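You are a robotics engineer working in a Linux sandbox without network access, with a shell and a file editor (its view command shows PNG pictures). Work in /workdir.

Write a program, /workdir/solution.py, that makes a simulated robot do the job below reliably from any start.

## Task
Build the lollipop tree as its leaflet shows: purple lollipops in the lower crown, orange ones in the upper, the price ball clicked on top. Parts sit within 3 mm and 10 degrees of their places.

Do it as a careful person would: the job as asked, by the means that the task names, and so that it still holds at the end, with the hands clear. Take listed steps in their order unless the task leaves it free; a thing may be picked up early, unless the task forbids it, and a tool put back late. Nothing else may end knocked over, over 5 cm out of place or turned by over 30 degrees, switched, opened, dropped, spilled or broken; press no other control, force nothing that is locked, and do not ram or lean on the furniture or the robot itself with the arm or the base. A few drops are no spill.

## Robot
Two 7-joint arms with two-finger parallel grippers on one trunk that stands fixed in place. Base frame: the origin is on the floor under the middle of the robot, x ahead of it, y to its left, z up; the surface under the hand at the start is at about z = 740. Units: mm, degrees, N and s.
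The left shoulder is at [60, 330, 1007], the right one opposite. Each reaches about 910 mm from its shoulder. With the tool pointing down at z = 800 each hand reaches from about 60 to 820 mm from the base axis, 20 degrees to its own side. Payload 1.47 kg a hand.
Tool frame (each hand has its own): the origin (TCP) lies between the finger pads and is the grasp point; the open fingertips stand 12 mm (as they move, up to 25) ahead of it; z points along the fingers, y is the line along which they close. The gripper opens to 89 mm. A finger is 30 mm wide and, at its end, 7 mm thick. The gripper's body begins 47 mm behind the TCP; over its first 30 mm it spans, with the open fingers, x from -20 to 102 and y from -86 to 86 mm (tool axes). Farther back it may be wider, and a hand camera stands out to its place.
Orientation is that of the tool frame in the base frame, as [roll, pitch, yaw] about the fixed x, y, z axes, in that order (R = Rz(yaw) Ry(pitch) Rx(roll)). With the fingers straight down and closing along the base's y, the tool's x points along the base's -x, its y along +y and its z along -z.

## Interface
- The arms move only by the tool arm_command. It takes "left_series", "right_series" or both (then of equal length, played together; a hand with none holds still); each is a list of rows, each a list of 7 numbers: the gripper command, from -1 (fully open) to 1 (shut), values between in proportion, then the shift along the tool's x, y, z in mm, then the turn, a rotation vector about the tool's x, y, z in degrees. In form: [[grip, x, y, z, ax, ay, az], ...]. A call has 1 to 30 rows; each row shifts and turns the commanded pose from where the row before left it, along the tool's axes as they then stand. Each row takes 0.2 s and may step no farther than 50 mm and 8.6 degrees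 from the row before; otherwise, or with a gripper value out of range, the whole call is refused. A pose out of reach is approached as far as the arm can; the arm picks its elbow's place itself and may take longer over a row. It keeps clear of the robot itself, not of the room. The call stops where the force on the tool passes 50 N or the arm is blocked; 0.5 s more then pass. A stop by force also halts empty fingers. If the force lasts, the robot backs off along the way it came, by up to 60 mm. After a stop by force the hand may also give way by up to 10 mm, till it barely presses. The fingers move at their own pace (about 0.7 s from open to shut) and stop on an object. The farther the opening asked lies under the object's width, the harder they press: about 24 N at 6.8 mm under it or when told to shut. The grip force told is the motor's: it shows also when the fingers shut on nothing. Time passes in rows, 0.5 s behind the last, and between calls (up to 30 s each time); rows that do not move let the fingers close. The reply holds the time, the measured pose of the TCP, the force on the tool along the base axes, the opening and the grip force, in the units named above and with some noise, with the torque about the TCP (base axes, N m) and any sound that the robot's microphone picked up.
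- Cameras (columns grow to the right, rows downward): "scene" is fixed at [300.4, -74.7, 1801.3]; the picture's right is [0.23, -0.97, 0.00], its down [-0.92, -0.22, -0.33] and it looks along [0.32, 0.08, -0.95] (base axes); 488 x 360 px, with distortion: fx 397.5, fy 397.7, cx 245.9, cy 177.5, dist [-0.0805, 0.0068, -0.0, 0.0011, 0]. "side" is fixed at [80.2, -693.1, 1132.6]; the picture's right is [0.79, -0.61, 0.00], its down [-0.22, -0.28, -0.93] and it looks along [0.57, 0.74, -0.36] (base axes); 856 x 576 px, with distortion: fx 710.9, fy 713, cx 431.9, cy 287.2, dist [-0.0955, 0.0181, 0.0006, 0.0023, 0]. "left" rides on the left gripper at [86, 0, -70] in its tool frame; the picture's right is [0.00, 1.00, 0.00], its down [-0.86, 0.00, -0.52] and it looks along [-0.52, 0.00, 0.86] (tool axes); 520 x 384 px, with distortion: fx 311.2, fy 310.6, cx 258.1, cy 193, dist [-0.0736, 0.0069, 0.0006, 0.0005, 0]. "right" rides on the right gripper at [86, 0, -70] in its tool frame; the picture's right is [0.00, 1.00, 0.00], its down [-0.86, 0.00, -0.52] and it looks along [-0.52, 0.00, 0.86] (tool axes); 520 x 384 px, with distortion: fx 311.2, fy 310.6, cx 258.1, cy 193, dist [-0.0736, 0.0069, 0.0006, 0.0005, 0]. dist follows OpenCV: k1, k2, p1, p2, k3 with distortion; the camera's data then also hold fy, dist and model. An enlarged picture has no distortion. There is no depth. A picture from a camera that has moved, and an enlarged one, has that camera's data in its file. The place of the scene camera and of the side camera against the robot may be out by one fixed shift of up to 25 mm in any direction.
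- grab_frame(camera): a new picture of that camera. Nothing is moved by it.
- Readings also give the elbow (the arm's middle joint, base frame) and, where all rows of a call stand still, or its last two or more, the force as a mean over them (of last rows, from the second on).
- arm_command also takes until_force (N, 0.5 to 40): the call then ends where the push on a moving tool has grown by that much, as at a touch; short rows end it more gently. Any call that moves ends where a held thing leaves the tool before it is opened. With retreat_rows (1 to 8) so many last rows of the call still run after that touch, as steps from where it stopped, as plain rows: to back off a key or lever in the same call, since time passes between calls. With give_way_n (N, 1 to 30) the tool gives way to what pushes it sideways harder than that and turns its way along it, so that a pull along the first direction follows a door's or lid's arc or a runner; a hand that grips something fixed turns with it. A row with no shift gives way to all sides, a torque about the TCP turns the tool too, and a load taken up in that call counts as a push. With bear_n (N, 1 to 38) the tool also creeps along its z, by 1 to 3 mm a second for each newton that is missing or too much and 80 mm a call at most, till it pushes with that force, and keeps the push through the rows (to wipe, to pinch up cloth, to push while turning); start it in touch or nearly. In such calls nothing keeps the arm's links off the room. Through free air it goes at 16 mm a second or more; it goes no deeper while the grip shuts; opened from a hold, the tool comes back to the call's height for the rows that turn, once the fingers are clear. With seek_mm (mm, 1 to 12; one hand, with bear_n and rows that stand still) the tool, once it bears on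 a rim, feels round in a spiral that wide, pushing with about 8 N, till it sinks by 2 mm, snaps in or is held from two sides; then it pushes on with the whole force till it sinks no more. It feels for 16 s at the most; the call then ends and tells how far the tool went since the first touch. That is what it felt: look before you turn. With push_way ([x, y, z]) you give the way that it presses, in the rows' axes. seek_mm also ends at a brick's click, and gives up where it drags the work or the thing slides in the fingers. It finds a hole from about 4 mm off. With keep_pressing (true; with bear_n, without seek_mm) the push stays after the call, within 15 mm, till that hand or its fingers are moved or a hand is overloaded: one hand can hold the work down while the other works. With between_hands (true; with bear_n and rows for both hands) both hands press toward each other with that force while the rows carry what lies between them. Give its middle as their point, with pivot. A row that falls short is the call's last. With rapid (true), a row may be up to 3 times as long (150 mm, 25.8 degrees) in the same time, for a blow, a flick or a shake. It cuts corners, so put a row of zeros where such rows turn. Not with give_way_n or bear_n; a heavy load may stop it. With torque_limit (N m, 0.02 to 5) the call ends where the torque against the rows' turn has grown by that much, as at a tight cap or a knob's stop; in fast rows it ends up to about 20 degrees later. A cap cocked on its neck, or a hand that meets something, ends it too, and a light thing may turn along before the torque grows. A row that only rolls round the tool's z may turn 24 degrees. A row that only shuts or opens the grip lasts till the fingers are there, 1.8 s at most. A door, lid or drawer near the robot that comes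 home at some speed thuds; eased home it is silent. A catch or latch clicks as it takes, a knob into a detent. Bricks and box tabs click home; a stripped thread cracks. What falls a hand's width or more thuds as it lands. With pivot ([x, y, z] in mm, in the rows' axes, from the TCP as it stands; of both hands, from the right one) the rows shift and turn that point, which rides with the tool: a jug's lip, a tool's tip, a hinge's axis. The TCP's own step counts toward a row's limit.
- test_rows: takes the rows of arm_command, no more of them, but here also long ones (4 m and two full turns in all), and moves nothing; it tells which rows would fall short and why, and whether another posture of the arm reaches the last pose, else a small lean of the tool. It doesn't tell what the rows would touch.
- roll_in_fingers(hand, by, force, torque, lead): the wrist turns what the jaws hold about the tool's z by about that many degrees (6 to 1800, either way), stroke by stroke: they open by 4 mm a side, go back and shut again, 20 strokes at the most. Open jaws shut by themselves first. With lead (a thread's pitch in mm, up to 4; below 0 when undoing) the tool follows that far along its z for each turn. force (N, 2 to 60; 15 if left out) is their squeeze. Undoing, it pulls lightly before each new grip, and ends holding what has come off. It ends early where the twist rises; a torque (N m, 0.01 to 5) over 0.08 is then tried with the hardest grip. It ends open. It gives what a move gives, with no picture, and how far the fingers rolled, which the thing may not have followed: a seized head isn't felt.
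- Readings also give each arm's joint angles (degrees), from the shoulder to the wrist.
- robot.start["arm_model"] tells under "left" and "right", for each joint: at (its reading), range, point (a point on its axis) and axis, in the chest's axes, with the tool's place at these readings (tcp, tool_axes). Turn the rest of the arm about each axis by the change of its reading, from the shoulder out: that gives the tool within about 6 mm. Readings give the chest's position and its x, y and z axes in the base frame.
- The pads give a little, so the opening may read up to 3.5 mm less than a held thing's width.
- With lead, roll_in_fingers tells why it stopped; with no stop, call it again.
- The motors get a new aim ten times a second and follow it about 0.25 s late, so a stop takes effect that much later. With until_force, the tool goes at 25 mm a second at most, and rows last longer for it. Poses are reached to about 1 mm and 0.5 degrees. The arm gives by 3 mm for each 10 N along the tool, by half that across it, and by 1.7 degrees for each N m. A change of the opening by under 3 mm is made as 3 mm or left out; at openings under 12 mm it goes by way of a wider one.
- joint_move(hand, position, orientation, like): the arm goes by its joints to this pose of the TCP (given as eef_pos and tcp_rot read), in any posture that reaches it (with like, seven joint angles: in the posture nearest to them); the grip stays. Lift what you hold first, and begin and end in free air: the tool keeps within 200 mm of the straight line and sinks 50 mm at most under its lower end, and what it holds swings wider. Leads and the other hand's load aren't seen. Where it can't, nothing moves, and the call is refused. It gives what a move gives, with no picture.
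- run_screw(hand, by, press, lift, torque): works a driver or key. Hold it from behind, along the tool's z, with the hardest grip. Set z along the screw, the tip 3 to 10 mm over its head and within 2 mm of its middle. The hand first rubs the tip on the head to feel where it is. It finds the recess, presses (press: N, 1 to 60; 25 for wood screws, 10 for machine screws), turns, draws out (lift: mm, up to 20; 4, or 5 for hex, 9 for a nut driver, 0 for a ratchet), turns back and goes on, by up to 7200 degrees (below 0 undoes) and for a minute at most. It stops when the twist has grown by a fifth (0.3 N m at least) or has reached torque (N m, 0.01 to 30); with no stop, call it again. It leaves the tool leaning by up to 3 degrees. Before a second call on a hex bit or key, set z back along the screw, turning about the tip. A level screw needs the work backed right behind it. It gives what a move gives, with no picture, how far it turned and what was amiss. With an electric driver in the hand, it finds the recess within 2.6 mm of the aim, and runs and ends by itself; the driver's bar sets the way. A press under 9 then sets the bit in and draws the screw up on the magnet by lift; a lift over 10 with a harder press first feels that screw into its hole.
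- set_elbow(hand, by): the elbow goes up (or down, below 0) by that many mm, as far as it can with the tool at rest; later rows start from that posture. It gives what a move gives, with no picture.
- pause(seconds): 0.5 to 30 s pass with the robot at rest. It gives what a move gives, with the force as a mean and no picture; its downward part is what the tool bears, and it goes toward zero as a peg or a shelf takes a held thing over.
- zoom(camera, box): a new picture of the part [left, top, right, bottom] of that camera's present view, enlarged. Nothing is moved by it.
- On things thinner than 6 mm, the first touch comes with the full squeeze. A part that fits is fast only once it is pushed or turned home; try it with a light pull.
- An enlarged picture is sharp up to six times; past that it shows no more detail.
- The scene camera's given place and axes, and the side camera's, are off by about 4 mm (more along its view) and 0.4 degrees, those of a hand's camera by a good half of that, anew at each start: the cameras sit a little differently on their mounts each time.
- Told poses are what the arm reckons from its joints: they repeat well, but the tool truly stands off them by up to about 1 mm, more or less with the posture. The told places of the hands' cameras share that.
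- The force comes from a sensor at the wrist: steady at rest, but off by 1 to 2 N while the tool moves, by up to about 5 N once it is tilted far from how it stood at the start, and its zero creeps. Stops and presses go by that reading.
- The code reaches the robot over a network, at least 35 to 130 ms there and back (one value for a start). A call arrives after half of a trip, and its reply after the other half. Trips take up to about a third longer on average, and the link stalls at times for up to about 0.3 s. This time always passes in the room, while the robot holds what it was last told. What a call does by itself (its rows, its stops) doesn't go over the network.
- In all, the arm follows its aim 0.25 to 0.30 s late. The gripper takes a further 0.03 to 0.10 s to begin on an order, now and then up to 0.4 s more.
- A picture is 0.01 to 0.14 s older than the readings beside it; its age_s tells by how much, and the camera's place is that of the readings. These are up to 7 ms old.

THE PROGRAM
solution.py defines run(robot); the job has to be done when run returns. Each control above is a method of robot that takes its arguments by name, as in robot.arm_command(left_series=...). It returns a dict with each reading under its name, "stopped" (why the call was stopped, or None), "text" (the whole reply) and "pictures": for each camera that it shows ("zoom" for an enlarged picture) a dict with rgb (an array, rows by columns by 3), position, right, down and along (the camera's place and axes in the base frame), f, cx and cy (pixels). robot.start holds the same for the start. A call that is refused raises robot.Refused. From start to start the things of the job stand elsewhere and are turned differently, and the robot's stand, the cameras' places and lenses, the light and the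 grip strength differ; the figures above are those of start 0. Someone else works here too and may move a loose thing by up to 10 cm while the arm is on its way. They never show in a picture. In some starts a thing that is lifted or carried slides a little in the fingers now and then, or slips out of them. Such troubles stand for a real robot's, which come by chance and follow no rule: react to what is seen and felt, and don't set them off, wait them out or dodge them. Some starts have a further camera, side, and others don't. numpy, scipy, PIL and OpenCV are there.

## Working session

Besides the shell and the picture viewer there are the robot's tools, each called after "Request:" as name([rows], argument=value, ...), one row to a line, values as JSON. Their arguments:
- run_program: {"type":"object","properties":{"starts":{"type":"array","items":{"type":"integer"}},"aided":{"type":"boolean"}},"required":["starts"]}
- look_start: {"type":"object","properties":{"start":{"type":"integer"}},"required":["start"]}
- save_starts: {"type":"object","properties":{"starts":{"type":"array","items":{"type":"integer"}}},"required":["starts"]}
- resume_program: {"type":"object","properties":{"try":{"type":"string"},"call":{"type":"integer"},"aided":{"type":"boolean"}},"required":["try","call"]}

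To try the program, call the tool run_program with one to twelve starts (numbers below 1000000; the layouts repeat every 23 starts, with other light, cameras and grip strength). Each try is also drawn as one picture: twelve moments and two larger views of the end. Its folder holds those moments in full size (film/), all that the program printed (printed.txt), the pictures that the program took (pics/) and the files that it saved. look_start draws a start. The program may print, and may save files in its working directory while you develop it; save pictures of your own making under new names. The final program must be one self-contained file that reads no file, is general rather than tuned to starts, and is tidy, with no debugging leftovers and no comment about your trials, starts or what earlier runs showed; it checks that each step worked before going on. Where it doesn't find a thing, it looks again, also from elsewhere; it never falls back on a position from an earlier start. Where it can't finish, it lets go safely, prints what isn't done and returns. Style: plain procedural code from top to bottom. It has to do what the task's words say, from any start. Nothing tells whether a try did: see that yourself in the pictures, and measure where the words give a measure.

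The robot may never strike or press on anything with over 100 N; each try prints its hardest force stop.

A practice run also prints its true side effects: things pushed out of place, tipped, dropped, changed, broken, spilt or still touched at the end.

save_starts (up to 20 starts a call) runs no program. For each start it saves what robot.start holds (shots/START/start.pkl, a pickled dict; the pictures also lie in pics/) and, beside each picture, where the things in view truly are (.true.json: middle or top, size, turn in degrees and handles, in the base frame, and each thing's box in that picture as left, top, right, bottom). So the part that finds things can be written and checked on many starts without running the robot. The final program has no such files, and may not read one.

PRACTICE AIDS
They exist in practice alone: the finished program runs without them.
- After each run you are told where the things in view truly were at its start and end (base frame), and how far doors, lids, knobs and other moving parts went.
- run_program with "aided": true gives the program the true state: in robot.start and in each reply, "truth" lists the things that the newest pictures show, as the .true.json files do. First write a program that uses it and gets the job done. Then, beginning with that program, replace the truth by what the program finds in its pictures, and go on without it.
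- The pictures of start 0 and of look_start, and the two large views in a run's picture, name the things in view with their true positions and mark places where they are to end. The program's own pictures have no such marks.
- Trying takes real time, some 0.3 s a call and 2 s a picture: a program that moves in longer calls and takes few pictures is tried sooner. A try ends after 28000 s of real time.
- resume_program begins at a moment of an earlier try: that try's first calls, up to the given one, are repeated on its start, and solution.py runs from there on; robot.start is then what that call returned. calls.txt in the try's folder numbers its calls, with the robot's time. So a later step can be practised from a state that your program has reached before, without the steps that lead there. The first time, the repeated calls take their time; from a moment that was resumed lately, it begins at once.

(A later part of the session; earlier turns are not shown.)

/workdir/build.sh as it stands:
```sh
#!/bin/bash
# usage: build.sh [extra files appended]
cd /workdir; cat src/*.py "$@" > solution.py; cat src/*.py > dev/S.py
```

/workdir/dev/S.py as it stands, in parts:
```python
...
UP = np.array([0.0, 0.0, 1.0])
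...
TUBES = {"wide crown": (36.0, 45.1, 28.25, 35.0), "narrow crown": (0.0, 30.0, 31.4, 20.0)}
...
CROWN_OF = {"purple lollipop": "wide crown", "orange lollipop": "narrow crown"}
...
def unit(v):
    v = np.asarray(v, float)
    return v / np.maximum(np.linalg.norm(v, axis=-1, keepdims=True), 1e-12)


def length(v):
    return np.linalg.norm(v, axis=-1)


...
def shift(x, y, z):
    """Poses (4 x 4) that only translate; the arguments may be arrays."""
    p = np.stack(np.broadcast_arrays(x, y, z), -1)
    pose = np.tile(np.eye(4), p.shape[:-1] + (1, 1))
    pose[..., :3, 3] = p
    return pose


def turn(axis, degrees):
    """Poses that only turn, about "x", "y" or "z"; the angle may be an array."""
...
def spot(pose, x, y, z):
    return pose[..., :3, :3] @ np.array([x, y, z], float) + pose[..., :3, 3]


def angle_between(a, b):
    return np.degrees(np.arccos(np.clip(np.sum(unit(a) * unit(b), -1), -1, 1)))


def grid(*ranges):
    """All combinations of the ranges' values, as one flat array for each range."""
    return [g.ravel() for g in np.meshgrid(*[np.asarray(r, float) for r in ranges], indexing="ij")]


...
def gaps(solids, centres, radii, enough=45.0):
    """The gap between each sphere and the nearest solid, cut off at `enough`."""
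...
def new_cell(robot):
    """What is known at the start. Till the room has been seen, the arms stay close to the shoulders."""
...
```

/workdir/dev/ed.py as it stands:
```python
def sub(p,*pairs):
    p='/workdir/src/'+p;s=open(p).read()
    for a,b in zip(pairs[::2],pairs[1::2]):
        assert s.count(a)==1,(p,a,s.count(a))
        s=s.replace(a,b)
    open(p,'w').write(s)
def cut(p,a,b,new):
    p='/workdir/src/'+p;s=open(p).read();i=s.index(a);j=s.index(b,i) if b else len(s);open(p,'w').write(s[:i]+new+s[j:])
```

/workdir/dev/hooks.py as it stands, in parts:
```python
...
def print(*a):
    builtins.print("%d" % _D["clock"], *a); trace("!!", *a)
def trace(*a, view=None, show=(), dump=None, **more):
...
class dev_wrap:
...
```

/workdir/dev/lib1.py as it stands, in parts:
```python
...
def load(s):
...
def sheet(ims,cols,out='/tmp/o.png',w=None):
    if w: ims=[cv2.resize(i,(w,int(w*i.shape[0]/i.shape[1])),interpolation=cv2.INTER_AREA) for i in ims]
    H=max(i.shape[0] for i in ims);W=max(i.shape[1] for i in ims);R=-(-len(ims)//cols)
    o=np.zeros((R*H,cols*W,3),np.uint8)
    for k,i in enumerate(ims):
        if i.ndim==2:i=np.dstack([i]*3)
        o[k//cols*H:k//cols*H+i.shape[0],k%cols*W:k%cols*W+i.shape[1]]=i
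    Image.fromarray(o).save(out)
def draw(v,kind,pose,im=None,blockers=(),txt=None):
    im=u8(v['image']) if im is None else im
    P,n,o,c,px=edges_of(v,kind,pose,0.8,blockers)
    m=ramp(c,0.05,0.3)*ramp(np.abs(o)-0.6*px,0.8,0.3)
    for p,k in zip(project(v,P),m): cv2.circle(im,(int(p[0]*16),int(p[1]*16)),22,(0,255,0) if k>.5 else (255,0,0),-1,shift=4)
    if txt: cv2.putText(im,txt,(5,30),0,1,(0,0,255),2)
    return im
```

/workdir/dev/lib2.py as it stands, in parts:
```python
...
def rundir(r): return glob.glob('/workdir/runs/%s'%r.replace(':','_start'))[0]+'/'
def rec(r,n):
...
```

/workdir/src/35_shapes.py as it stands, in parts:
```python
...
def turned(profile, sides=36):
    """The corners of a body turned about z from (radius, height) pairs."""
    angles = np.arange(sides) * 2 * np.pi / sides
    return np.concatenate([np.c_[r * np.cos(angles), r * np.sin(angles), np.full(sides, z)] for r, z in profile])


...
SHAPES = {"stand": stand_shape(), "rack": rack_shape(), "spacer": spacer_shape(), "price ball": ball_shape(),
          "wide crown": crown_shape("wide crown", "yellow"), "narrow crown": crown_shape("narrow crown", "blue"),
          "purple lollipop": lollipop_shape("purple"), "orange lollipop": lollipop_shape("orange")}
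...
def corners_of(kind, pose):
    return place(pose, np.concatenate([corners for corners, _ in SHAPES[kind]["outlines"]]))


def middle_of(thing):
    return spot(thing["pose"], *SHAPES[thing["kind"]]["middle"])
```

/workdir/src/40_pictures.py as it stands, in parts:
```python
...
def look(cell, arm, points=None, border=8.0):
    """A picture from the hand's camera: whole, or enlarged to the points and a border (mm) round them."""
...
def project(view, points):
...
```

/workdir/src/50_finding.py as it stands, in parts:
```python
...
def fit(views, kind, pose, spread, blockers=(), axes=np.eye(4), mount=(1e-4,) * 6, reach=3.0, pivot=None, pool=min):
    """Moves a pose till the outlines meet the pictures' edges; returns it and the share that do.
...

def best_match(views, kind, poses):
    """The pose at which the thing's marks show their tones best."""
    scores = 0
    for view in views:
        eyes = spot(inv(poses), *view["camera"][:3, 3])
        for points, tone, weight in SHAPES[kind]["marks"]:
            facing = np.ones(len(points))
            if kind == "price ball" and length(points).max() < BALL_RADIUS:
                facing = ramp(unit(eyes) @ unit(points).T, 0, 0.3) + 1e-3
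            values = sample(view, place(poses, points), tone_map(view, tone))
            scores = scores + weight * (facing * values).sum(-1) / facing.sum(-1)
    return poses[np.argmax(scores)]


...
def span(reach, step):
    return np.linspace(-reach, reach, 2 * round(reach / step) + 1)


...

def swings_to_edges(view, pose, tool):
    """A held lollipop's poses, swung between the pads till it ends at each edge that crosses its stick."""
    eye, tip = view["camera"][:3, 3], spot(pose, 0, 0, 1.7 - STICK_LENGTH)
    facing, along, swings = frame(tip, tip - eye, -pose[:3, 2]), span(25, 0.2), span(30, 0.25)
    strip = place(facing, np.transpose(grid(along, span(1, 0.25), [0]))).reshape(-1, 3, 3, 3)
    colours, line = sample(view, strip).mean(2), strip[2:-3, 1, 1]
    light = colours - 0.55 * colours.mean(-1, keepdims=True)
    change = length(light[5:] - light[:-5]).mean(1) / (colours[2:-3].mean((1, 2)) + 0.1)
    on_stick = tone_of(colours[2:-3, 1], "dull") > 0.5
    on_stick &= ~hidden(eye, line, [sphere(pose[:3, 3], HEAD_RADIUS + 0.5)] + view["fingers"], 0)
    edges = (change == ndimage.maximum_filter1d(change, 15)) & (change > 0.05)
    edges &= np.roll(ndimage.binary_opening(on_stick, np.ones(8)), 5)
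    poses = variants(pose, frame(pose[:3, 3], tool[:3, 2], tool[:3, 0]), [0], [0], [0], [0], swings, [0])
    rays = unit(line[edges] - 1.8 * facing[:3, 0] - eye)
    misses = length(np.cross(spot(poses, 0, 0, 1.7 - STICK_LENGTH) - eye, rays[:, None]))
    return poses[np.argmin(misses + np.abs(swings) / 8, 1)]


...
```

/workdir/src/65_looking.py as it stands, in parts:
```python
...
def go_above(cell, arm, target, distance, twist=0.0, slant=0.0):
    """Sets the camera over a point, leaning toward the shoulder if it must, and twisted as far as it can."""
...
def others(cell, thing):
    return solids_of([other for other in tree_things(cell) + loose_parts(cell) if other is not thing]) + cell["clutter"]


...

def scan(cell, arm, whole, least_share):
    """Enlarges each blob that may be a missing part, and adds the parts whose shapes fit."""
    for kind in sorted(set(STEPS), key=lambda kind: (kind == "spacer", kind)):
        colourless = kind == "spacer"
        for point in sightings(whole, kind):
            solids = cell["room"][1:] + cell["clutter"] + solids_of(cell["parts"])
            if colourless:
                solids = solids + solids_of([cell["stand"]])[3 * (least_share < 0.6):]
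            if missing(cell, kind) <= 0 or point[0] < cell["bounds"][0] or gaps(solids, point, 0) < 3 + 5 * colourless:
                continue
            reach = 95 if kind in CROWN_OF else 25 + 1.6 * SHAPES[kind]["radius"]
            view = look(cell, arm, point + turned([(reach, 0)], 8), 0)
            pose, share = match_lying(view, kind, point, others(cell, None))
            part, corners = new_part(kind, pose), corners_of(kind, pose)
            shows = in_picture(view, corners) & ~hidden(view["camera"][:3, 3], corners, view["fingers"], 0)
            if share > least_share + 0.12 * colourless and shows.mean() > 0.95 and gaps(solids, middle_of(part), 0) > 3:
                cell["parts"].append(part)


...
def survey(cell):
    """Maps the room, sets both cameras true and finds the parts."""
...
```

View /tmp/o.png

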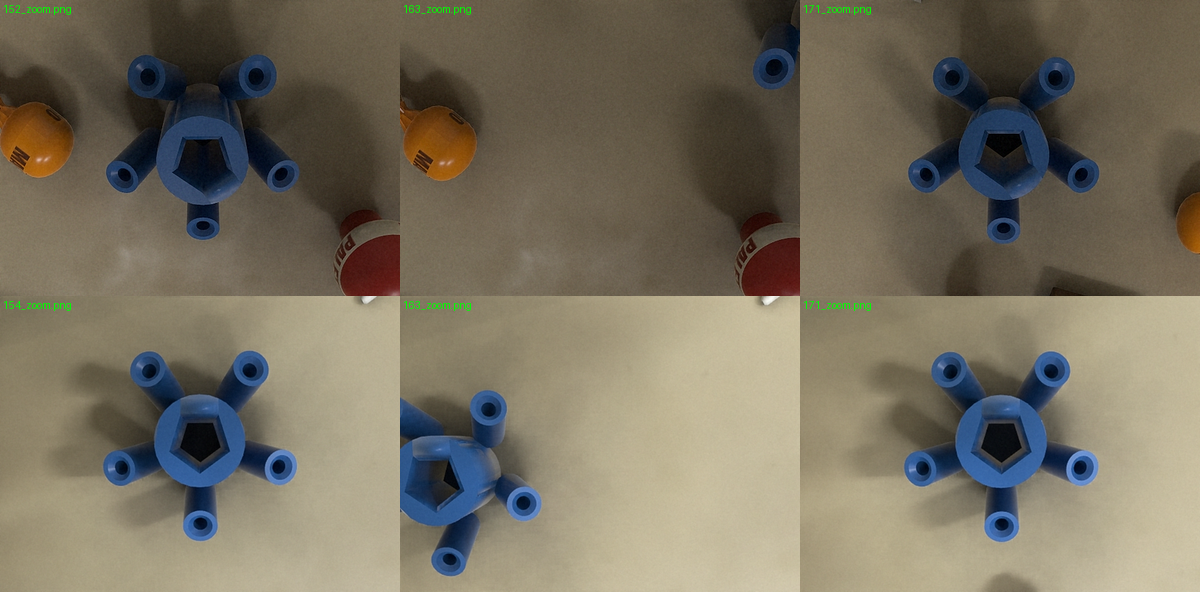

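```bash
cd /workdir && python3 - <<'EOF'
import sys; sys.path.insert(0,'dev')
from ed import *
sub('50_finding.py','''def swings_to_edges(view, pose, tool):''','''def match_propped(views, kind, points, blockers):
    """The pose and the share of a part that lies or leans in any way, with its middle near one of the points."""
    middle, found = np.array(SHAPES[kind]["middle"]), []
    step, spins = (2.5 if kind in CROWN_OF else 8), span(30 * (kind in TUBES), 12)
    for rest in SHAPES[kind]["rests"]:
        pose = best_match(views, kind, shift(*(points - spot(rest, *middle)).T) @ rest)
        yaw, lean, spin = grid(span(180, step), angle_between(rest[:3, 2], UP) + span(55, 1.4 * step), spins)
        turns = turn("z", yaw) @ turn("y", lean) @ turn("z", spin) @ shift(*-middle)
        for reach in (10, 5):
            pose = best_match(views, kind, shift(*grid(*[span(reach, reach / 5)] * 3)) @ pose)
            pose = best_match(views, kind, shift(*spot(pose, *middle)) @ turns)
            pose = fit(views, kind, pose, [9] * 6, blockers, reach=reach / 2)[0]
        shares = [fit([view], kind, pose, [0.7] * 6, blockers, reach=1.5)[1] for view in views]
        found.append((pose, np.mean(sorted(shares)[-2:])))
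    return max(found, key=lambda entry: entry[1])


def swings_to_edges(view, pose, tool):''')
sub('65_looking.py','''def scan(cell, arm, whole, least_share):''','''def sight_propped(cell, arm, kind, eye, point, blockers):
    """Measures from three sides a part that showed from the eye at this point, but may lie on top of something."""
    points = point + np.arange(-6, 170, 3)[:, None] * unit(eye - point)
    reach = 90 if kind in CROWN_OF else 25 + 1.6 * SHAPES[kind]["radius"]
    views = [look(cell, arm, points[15] + turned([(reach, -40), (reach, 40)], 8), 0)
             for slant in (-30, 0, 30) if go_above(cell, arm, points[15], 290, slant, slant)]
    trace("propped views", kind, view=views, show=[], points=points, blockers=blockers, kind=kind)  # dev
    return match_propped(views, kind, points, blockers) if len(views) > 1 else (None, 0)


def scan(cell, arm, whole, least_share):''')
EOF
cat > dev/t_prop.py <<'EOF'

def run(robot):
    robot = dev_wrap(robot)
    cell = new_cell(robot)
    survey(cell)
    trace("S", dump=cell)
    seen = {}
    for part in sorted(cell["parts"], key=lambda p: gaps(others(cell, p), corners_of(p["kind"], p["pose"]), 0).min()):
        seen[part["kind"]] = seen.get(part["kind"], 0) + 1
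        if seen[part["kind"]] > 2: continue
        m = middle_of(part)
        arm = min(cell["arms"].values(), key=lambda a: length(a["shoulder"] - m))
        t = time.process_time()
        pose, share = sight_propped(cell, arm, part["kind"], m + [30, 20, 400], m + [3, -3, 0], others(cell, part))
        if pose is not None:
            trace("RES", part["kind"], share, m, spot(pose, *SHAPES[part["kind"]]["middle"]) - m, angle_between(pose[:3, 2], part["pose"][:3, 2]), time.process_time() - t)
EOF
./build.sh dev/hooks.py dev/t_prop.py
```

```text
(no output)
```

Request:
run_program(starts=[21,15,17,4], aided=true)

```text
start 21: the program ran to its end; ended at 205 s after 164 calls; force stops 0; side effects: none; picture: runs/022_start21/film.png
truly, at the start (base frame, mm): black tree stand middle [475.0, 3.0, 817.0], turned -59.0 degrees; wide crown middle [720.0, 20.0, 761.0], turned 4.0 degrees; lollipop middle [626.0, 426.0, 748.0], turned 67.0 degrees; lollipop middle [651.0, 353.0, 748.0], turned -44.0 degrees; lollipop middle [762.0, 333.0, 748.0], turned -152.0 degrees; lollipop middle [436.0, -344.0, 748.0], turned -79.0 degrees; lollipop middle [616.0, -66.0, 748.0], turned 29.0 degrees; narrow crown middle [696.0, -223.0, 761.0], turned 36.0 degrees; lollipop middle [407.0, 142.0, 748.0], turned -156.0 degrees; lollipop middle [715.0, 159.0, 748.0], turned 172.0 degrees; lollipop middle [496.0, -356.0, 766.0], turned 87.0 degrees; lollipop middle [855.0, -242.0, 748.0], turned 134.0 degrees; lollipop middle [428.0, -190.0, 748.0], turned -179.0 degrees; white spacer middle [387.0, 278.0, 755.0], turned 87.0 degrees; red price ball middle [552.0, -418.0, 764.0], turned 93.0 degrees; wooden lollipop rack middle [540.0, -235.0, 756.0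], turned -90.0 degrees
truly, at the end (base frame, mm): black tree stand middle [475.0, 3.0, 817.0], turned -59.0 degrees; wide crown middle [720.0, 20.0, 761.0], turned 4.0 degrees; lollipop middle [626.0, 426.0, 748.0], turned 67.0 degrees; lollipop middle [651.0, 353.0, 748.0], turned -44.0 degrees; lollipop middle [762.0, 333.0, 748.0], turned -152.0 degrees; lollipop middle [436.0, -344.0, 748.0], turned -79.0 degrees; lollipop middle [616.0, -66.0, 748.0], turned 29.0 degrees; narrow crown middle [696.0, -223.0, 761.0], turned 36.0 degrees; lollipop middle [407.0, 142.0, 748.0], turned -156.0 degrees; lollipop middle [715.0, 159.0, 748.0], turned 172.0 degrees; lollipop middle [496.0, -356.0, 766.0], turned 87.0 degrees; lollipop middle [855.0, -242.0, 748.0], turned 134.0 degrees; lollipop middle [428.0, -190.0, 748.0], turned -179.0 degrees; white spacer middle [387.0, 278.0, 755.0], turned 87.0 degrees; red price ball middle [552.0, -418.0, 764.0], turned 93.0 degrees; wooden lollipop rack middle [540.0, -235.0, 756.0], turned -90.0 degrees

start 15: the program ran to its end; ended at 167 s after 130 calls; force stops 0; side effects: none; picture: runs/022_start15/film.png
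truly, at the start (base frame, mm): black tree stand middle [672.0, -123.0, 817.0], turned -92.0 degrees; wide crown middle [439.0, 359.0, 761.0], turned -91.0 degrees; lollipop middle [451.0, 78.0, 748.0], turned -94.0 degrees; lollipop middle [723.0, 259.0, 748.0], turned 160.0 degrees; lollipop middle [679.0, 20.0, 748.0], turned 178.0 degrees; lollipop middle [473.0, -53.0, 748.0], turned -124.0 degrees; lollipop middle [403.0, -384.0, 748.0], turned 107.0 degrees; narrow crown middle [638.0, -281.0, 761.0], turned -87.0 degrees; lollipop middle [469.0, 211.0, 748.0], turned 1.0 degrees; lollipop middle [615.0, 205.0, 748.0], turned 111.0 degrees; lollipop middle [571.0, -37.0, 748.0], turned -163.0 degrees; lollipop middle [444.0, -245.0, 748.0], turned 170.0 degrees; lollipop middle [761.0, -256.0, 752.0], turned -56.0 degrees; white spacer middle [623.0, 109.0, 755.0], turned 131.0 degrees; red price ball middle [742.0, -364.0, 764.0], turned 172.0 degrees; wooden lollipop rack middle [540.0, 205.0, 756.0], turned -90.0 degrees
truly, at the end (base frame, mm): black tree stand middle [672.0, -123.0, 817.0], turned -92.0 degrees; wide crown middle [439.0, 359.0, 761.0], turned -91.0 degrees; lollipop middle [451.0, 78.0, 748.0], turned -94.0 degrees; lollipop middle [723.0, 259.0, 748.0], turned 160.0 degrees; lollipop middle [679.0, 20.0, 748.0], turned 178.0 degrees; lollipop middle [473.0, -53.0, 748.0], turned -124.0 degrees; lollipop middle [403.0, -384.0, 748.0], turned 107.0 degrees; narrow crown middle [638.0, -281.0, 761.0], turned -87.0 degrees; lollipop middle [469.0, 211.0, 748.0], turned 1.0 degrees; lollipop middle [615.0, 205.0, 748.0], turned 111.0 degrees; lollipop middle [571.0, -37.0, 748.0], turned -163.0 degrees; lollipop middle [444.0, -245.0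, 748.0], turned 170.0 degrees; lollipop middle [761.0, -256.0, 752.0], turned -56.0 degrees; white spacer middle [623.0, 109.0, 755.0], turned 131.0 degrees; red price ball middle [742.0, -364.0, 764.0], turned 172.0 degrees; wooden lollipop rack middle [540.0, 205.0, 756.0], turned -90.0 degrees

start 17: the program ran to its end; ended at 175 s after 131 calls; force stops 0; side effects: none; picture: runs/022_start17/film.png
truly, at the start (base frame, mm): black tree stand middle [668.0, 107.0, 817.0], turned -12.0 degrees; wide crown middle [375.0, 214.0, 761.0], turned -167.0 degrees; lollipop middle [751.0, 292.0, 748.0], turned 154.0 degrees; lollipop middle [506.0, 186.0, 748.0], turned -52.0 degrees; lollipop middle [801.0, 185.0, 748.0], turned 44.0 degrees; lollipop middle [473.0, 54.0, 748.0], turned 150.0 degrees; lollipop middle [903.0, -209.0, 748.0], turned -132.0 degrees; narrow crown middle [721.0, -47.0, 761.0], turned -57.0 degrees; lollipop middle [680.0, 550.0, 748.0], turned -43.0 degrees; lollipop middle [663.0, 267.0, 748.0], turned 173.0 degrees; lollipop middle [427.0, -60.0, 748.0], turned 89.0 degrees; lollipop middle [473.0, -201.0, 748.0], turned 148.0 degrees; lollipop middle [488.0, -336.0, 748.0], turned 100.0 degrees; white spacer middle [753.0, 424.0, 755.0], turned 92.0 degrees; red price ball middle [797.0, -129.0, 757.0], turned 148.0 degrees; wooden lollipop rack middle [590.0, -135.0, 756.0], turned -90.0 degrees
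truly, at the end (base frame, mm): black tree stand middle [668.0, 107.0, 817.0], turned -12.0 degrees; wide crown middle [375.0, 214.0, 761.0], turned -167.0 degrees; lollipop middle [751.0, 292.0, 748.0], turned 154.0 degrees; lollipop middle [506.0, 186.0, 748.0], turned -52.0 degrees; lollipop middle [801.0, 185.0, 748.0], turned 44.0 degrees; lollipop middle [473.0, 54.0, 748.0], turned 150.0 degrees; lollipop middle [903.0, -209.0, 748.0], turned -132.0 degrees; narrow crown middle [721.0, -47.0, 761.0], turned -57.0 degrees; lollipop middle [680.0, 550.0, 748.0], turned -43.0 degrees; lollipop middle [663.0, 267.0, 748.0], turned 173.0 degrees; lollipop middle [427.0, -60.0, 748.0], turned 89.0 degrees; lollipop middle [473.0, -201.0, 748.0], turned 148.0 degrees; lollipop middle [488.0, -336.0, 748.0], turned 100.0 degrees; white spacer middle [753.0, 424.0, 755.0], turned 92.0 degrees; red price ball middle [797.0, -129.0, 757.0], turned 148.0 degrees; wooden lollipop rack middle [590.0, 355.0, 756.0], turned -90.0 degrees

start 4: the program ran to its end; ended at 167 s after 125 calls; force stops 0; side effects: none; picture: runs/022_start4/film.png
truly, at the start (base frame, mm): black tree stand middle [575.0, 60.0, 817.0], turned -90.0 degrees; wide crown middle [405.0, 384.0, 761.0], turned 76.0 degrees; lollipop middle [715.0, 90.0, 748.0], turned -114.0 degrees; lollipop middle [751.0, 287.0, 754.0], turned -117.0 degrees; lollipop middle [428.0, 196.0, 748.0], turned -98.0 degrees; lollipop middle [722.0, -143.0, 748.0], turned -145.0 degrees; lollipop middle [637.0, -184.0, 748.0], turned -125.0 degrees; narrow crown middle [706.0, -23.0, 761.0], turned -105.0 degrees; lollipop middle [444.0, 54.0, 748.0], turned -25.0 degrees; lollipop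 middle [599.0, -89.0, 748.0], turned 36.0 degrees; lollipop middle [452.0, -59.0, 748.0], turned -9.0 degrees; lollipop middle [583.0, -228.0, 748.0], turned 176.0 degrees; lollipop middle [789.0, -264.0, 748.0], turned -167.0 degrees; white spacer middle [505.0, 538.0, 755.0], turned -93.0 degrees; red price ball middle [457.0, -405.0, 764.0], turned -156.0 degrees; wooden lollipop rack middle [540.0, -185.0, 756.0], turned -90.0 degrees
truly, at the end (base frame, mm): black tree stand middle [575.0, 60.0, 817.0], turned -90.0 degrees; wide crown middle [405.0, 384.0, 761.0], turned 76.0 degrees; lollipop middle [715.0, 90.0, 748.0], turned -114.0 degrees; lollipop middle [751.0, 287.0, 754.0], turned -117.0 degrees; lollipop middle [428.0, 196.0, 748.0], turned -98.0 degrees; lollipop middle [722.0, -143.0, 748.0], turned -145.0 degrees; lollipop middle [637.0, -184.0, 748.0], turned -125.0 degrees; narrow crown middle [706.0, -23.0, 761.0], turned -105.0 degrees; lollipop middle [444.0, 54.0, 748.0], turned -25.0 degrees; lollipop middle [599.0, -89.0, 748.0], turned 36.0 degrees; lollipop middle [452.0, -59.0, 748.0], turned -9.0 degrees; lollipop middle [583.0, -228.0, 748.0], turned 176.0 degrees; lollipop middle [789.0, -264.0, 748.0], turned -167.0 degrees; white spacer middle [505.0, 538.0, 755.0], turned -93.0 degrees; red price ball middle [457.0, -405.0, 764.0], turned -156.0 degrees; wooden peg rest middle [670.0, -260.0, 750.0], turned -90.0 degrees
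```

```bash
cd /workdir && for s in 21 15 17 4; do echo == $s; cat runs/022_start$s/trace.txt | grep -v leg; done
```

```text
== 21
116/108 S
128/116 propped views purple lollipop #1
128/116 RES purple lollipop 0.98 [658.1 412.2 752.8] [-0.3 0.7 -1.2] 3.22 0.45
137/123 propped views purple lollipop #2
137/123 RES purple lollipop 0.13 [625.9 328.1 752.9] [8.2 9.5 1.6] 144.24 0.50
149/130 propped views narrow crown #3
149/130 RES narrow crown 0.95 [696.7 -222.1 761.0] [0.8 -0.5 0.8] 0.14 1.34
159/136 propped views price ball #4
159/136 RES price ball 0.99 [549.4 -418.1 770.2] [1.1 -0.9 -1.3] 0.51 0.61
172/143 propped views orange lollipop #5
172/143 RES orange lollipop 0.98 [392.1 175.0 752.9] [0.7 -0.3 -0.8] 1.09 0.46
182/150 propped views spacer #6
182/150 RES spacer 0.99 [386.2 278.5 755.0] [0.7 -0.3 -0.4] 0.16 0.53
193/157 propped views orange lollipop #7
193/157 RES orange lollipop 0.96 [426.5 -153.8 752.9] [0.0 -1.9 -0.4] 4.40 0.44
205/164 propped views wide crown #8
205/164 RES wide crown 0.13 [714.7 19.4 761.0] [17.6 -9.6 -13.6] 127.18 0.94
== 15
76/74 S
89/82 propped views orange lollipop #1
89/82 RES orange lollipop 0.98 [647.8 217.3 752.8] [0.1 0.2 -1.5] 4.19 0.53
100/89 propped views narrow crown #2
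100/89 RES narrow crown 0.91 [639.4 -285.1 761.1] [-0.8 0.6 1.1] 0.37 1.43
115/96 propped views purple lollipop #3
115/96 RES purple lollipop 0.11 [416.6 80.7 752.9] [11.4 -1.0 -2.0] 143.57 0.46
125/103 propped views price ball #4
125/103 RES price ball 0.93 [742.2 -365.9 770.2] [-0.1 0.7 -0.9] 0.19 0.59
135/110 propped views orange lollipop #5
135/110 RES orange lollipop 0.97 [561.0 -4.0 752.9] [0.4 -0.7 -0.3] 5.84 0.46
148/117 propped views purple lollipop #6
148/117 RES purple lollipop 0.99 [680.4 54.4 752.9] [0.2 -0.7 -1.5] 0.54 0.45
156/123 propped views wide crown #7
156/123 RES wide crown 0.89 [439.3 362.9 761.0] [-0.3 0.4 -0.7] 0.19 0.93
167/130 propped views spacer #8
167/130 RES spacer 0.98 [623.5 108.5 755.0] [-0.1 0.2 -0.8] 0.31 0.47
== 17
75/69 S
89/77 propped views purple lollipop #1
89/77 RES purple lollipop 0.71 [477.5 163.9 752.9] [0.9 0.2 -1.7] 53.70 0.44
99/84 propped views orange lollipop #2
99/84 RES orange lollipop 0.96 [522.0 -329.2 752.8] [0.8 -0.2 -0.4] 4.99 0.43
113/92 propped views orange lollipop #3
113/92 RES orange lollipop 0.98 [667.1 300.4 752.8] [0.2 0.6 -0.9] 2.61 0.49
125/100 propped views purple lollipop #4
125/100 RES purple lollipop 0.98 [489.5 83.2 752.9] [0.5 0.4 -1.1] 0.85 0.51
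136/107 propped views wide crown #5
136/107 RES wide crown 0.90 [379.0 213.7 761.0] [0.2 0.4 -0.6] 0.09 0.98
150/115 propped views narrow crown #6
150/115 RES narrow crown 0.24 [721.6 -51.6 761.0] [6.0 2.8 -7.5] 123.82 1.46
160/122 propped views price ball #7
160/122 RES price ball 0.99 [792.0 -135.2 757.8] [2.1 1.0 -0.6] 0.60 0.61
175/131 propped views spacer #8
175/131 RES spacer 0.98 [752.7 423.2 755.0] [-0.3 0.2 -0.9] 0.30 1.00
== 4
80/69 S
89/75 propped views orange lollipop #1
89/75 RES orange lollipop 0.96 [617.9 -118.2 752.8] [2.0 0.5 -0.3] 3.03 0.45
99/82 propped views orange lollipop #2
99/82 RES orange lollipop 0.95 [583.8 -193.9 752.9] [1.9 0.5 -0.5] 4.06 0.49
110/89 propped views purple lollipop #3
110/89 RES purple lollipop 0.98 [607.2 -165.0 752.9] [1.9 0.2 -0.2] 1.41 0.48
121/96 propped views price ball #4
121/96 RES price ball 0.97 [457.7 -404.5 770.2] [0.0 -0.6 -0.3] 0.30 0.62
135/104 propped views purple lollipop #5
135/104 RES purple lollipop 0.60 [682.4 103.4 752.9] [9.5 -4.1 -2.6] 0.65 0.44
144/110 propped views wide crown #6
144/110 RES wide crown 0.55 [403.1 379.0 761.1] [0.1 0.4 8.0] 179.22 0.94
154/117 propped views spacer #7
154/117 RES spacer 1.00 [504.7 536.2 755.0] [-0.2 0.9 -0.1] 0.29 0.46
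166/125 propped views narrow crown #8
166/125 RES narrow crown 0.95 [703.9 -26.8 761.0] [1.5 0.9 1.1] 0.47 1.44
```

```bash
cd /workdir/dev && cat > tp.py <<'EOF'
from lib2 import *
ims=[]
for a in sys.argv[1:]:
    if ':' in a: r=a;continue
    d=rec(r,int(a)); pose,share=match_propped(d['views'],d['kind'],d['points'],d['blockers'])
    for v in d['views']:
        im=draw(v,d['kind'],pose,None,d['blockers'],'%s %s %.2f'%(r,a,share))
        for p in project(v,d['points'][::4]): cv2.circle(im,(int(p[0]),int(p[1])),2,(0,0,255),-1)
        ims.append(im)
sheet(ims,6,w=270)
EOF
python3 tp.py 022:21 2 8 022:15 3 022:17 1 6 022:4 5 6
```

```text
(no output)
```

View /tmp/o.png

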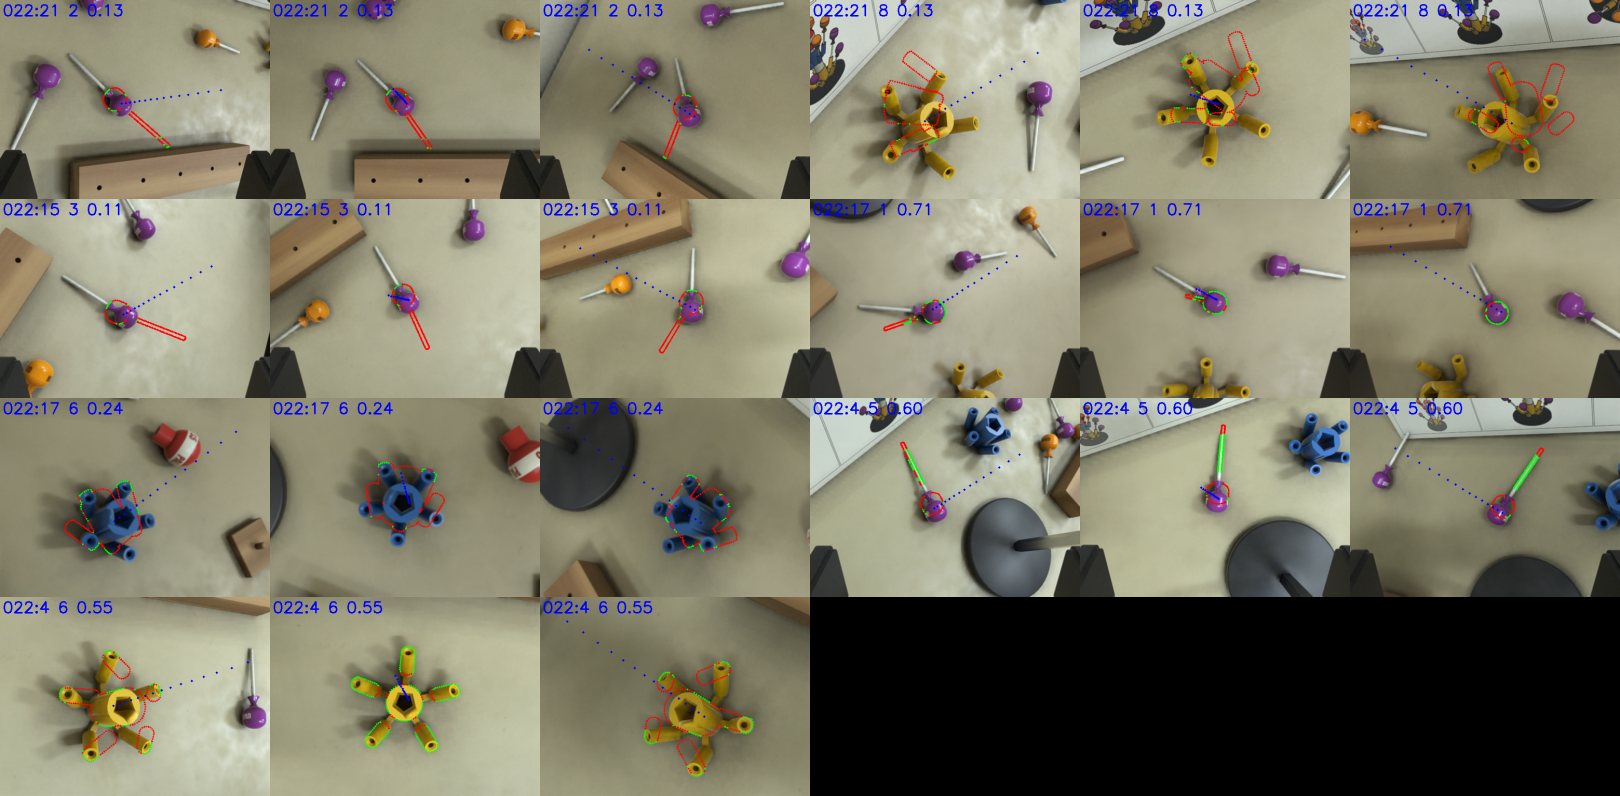

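```bash
cd /workdir && python3 - <<'EOF'
import sys; sys.path.insert(0,'dev')
from ed import *
sub('50_finding.py','''def best_match(views, kind, poses):
    """The pose at which the thing's marks show their tones best."""
''','''def ranked(views, kind, poses):
    """The poses in the order of how well the thing's marks show their tones there."""
''','''    return poses[np.argmax(scores)]
''','''    return poses[np.argsort(-scores, kind="stable")]


def best_match(views, kind, poses):
    return ranked(views, kind, poses)[0]
''')
cut('50_finding.py','def match_propped','def swings_to_edges','''def match_propped(views, kind, points, blockers):
    """The pose and the share of a part that lies or leans in any way, with its middle near one of the points.

    Poses are scattered at random, and then ever more closely round the best of them.
    """
    middle, chance, found = SHAPES[kind]["middle"], np.random.default_rng(0), []
    for rest in list(SHAPES[kind]["rests"]) * 2:
        turns = turn("z", span(180, 3)) @ shift(*-spot(rest, *middle)) @ rest
        poses = np.concatenate(shift(*points.T)[:, None] @ turns)
        for scatter in 0.72 ** np.arange(10):
            x, y, z, ax, ay, az = chance.normal(0, scatter * np.array([6, 6, 6, 22, 22, 22]), (len(poses), 6)).T
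            about = shift(*spot(poses, *middle).T)
            poses = about @ shift(x, y, z) @ turn("z", az) @ turn("y", ay) @ turn("x", ax) @ inv(about) @ poses
            poses = ranked(views, kind, poses)[:100].repeat(30, 0)
        pose = fit(views, kind, poses[0], [9] * 6, blockers, reach=5.0)[0]
        shares = [fit([view], kind, pose, [0.7] * 6, blockers, reach=1.5)[1] for view in views]
        found.append((pose, np.mean(sorted(shares)[-2:])))
    return max(found, key=lambda entry: entry[1])


''')
EOF
./build.sh dev/hooks.py; cd dev; cat > tp2.py <<'EOF'
from lib2 import *
from multiprocessing import Pool
def one(a):
    r,n=a; d=rec(r,n); c=pickle.load(open(glob.glob(rundir(r)+'dbg/cell*.pkl')[0],'rb')); k=d['kind']
    p=min(c['parts'],key=lambda p:length(middle_of(p)-d['points'][2]))
    out='%s %d %s'%(r,n,k[:6]); rests=SHAPES[k]['rests']
    for tilt,off in ((0,[0,0,0]),(28,[-9,8,-30])):
        SHAPES[k]['rests']=turn('y',tilt*.7)@turn('x',tilt*.7)@rests
        t=time.process_time(); pose,share=match_propped(d['views'],k,d['points']+off,d['blockers'])
        out+=' | %.2f %.1f %.1f (%.1fs)'%(share,length(spot(pose,*SHAPES[k]['middle'])-middle_of(p)),angle_between(pose[:3,2],p['pose'][:3,2]),time.process_time()-t)
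    SHAPES[k]['rests']=rests
    return out
with Pool(4) as P: print('\n'.join(P.map(one,[('022:%d'%s,n) for s in (21,15,17,4) for n in range(1,9)])))
EOF
OMP_NUM_THREADS=1 python3 tp2.py
```

```text
022:21 1 purple | 0.98 1.4 3.2 (1.2s) | 0.98 1.5 3.5 (1.2s)
022:21 2 purple | 0.96 1.4 2.6 (1.3s) | 0.97 1.4 2.6 (1.3s)
022:21 3 narrow | 0.96 1.3 0.1 (4.8s) | 0.96 1.2 0.1 (4.7s)
022:21 4 price  | 0.99 1.8 0.6 (2.3s) | 0.99 1.8 0.5 (2.2s)
022:21 5 orange | 1.00 1.1 0.8 (1.2s) | 0.99 1.1 0.9 (1.1s)
022:21 6 spacer | 0.99 0.8 0.1 (1.5s) | 0.99 0.8 0.1 (1.5s)
022:21 7 orange | 0.96 1.9 3.5 (1.2s) | 0.97 2.0 3.5 (1.2s)
022:21 8 wide c | 0.90 1.0 0.1 (3.0s) | 0.90 1.0 0.1 (2.7s)
022:15 1 orange | 0.99 1.6 4.3 (1.3s) | 0.98 1.4 4.1 (1.2s)
022:15 2 narrow | 0.92 1.4 0.4 (4.7s) | 0.92 1.4 0.4 (4.6s)
022:15 3 purple | 0.91 1.0 2.5 (1.3s) | 0.93 0.9 2.6 (1.3s)
022:15 4 price  | 0.95 1.2 0.1 (2.7s) | 0.94 1.2 0.2 (2.7s)
022:15 5 orange | 0.97 0.9 5.7 (1.2s) | 0.97 0.9 5.8 (1.1s)
022:15 6 purple | 1.00 1.6 0.9 (1.1s) | 1.00 1.6 0.9 (1.1s)
022:15 7 wide c | 0.89 0.9 0.2 (2.8s) | 0.89 0.9 0.2 (2.6s)
022:15 8 spacer | 0.99 0.8 0.3 (1.5s) | 0.98 0.8 0.3 (1.7s)
022:17 1 purple | 0.92 1.4 2.8 (1.2s) | 0.92 1.3 2.8 (1.1s)
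022:17 2 orange | 0.97 0.8 4.4 (1.2s) | 0.97 0.9 4.8 (1.4s)
022:17 3 orange | 0.99 1.2 1.2 (1.0s) | 0.99 1.2 1.3 (1.1s)
022:17 4 purple | 0.99 1.2 0.9 (1.1s) | 0.99 1.1 0.9 (1.0s)
022:17 5 wide c | 0.91 0.8 0.1 (3.2s) | 0.90 0.8 0.1 (4.6s)
022:17 6 narrow | 0.93 2.2 0.3 (8.2s) | 0.94 2.2 0.3 (8.0s)
022:17 7 price  | 0.99 2.4 0.7 (3.1s) | 0.99 2.4 0.6 (4.0s)
022:17 8 spacer | 0.98 0.9 0.3 (2.6s) | 0.98 0.9 0.3 (2.4s)
022:4 1 orange | 0.96 2.0 3.2 (1.3s) | 0.96 2.0 3.1 (1.3s)
022:4 2 orange | 0.96 2.0 1.1 (2.0s) | 0.96 2.0 4.1 (2.0s)
022:4 3 purple | 0.98 1.9 1.2 (1.7s) | 0.98 1.9 1.2 (2.0s)
022:4 4 price  | 0.98 0.6 0.4 (4.6s) | 0.98 0.6 0.4 (4.6s)
022:4 5 purple | 0.96 1.6 0.9 (1.9s) | 0.97 1.7 1.2 (1.8s)
022:4 6 wide c | 0.88 0.5 0.1 (4.7s) | 0.89 0.5 0.1 (5.0s)
022:4 7 spacer | 1.00 1.0 0.3 (2.7s) | 1.00 1.0 0.3 (2.4s)
022:4 8 narrow | 0.96 2.1 0.4 (7.5s) | 0.97 2.0 0.4 (7.4s)
```

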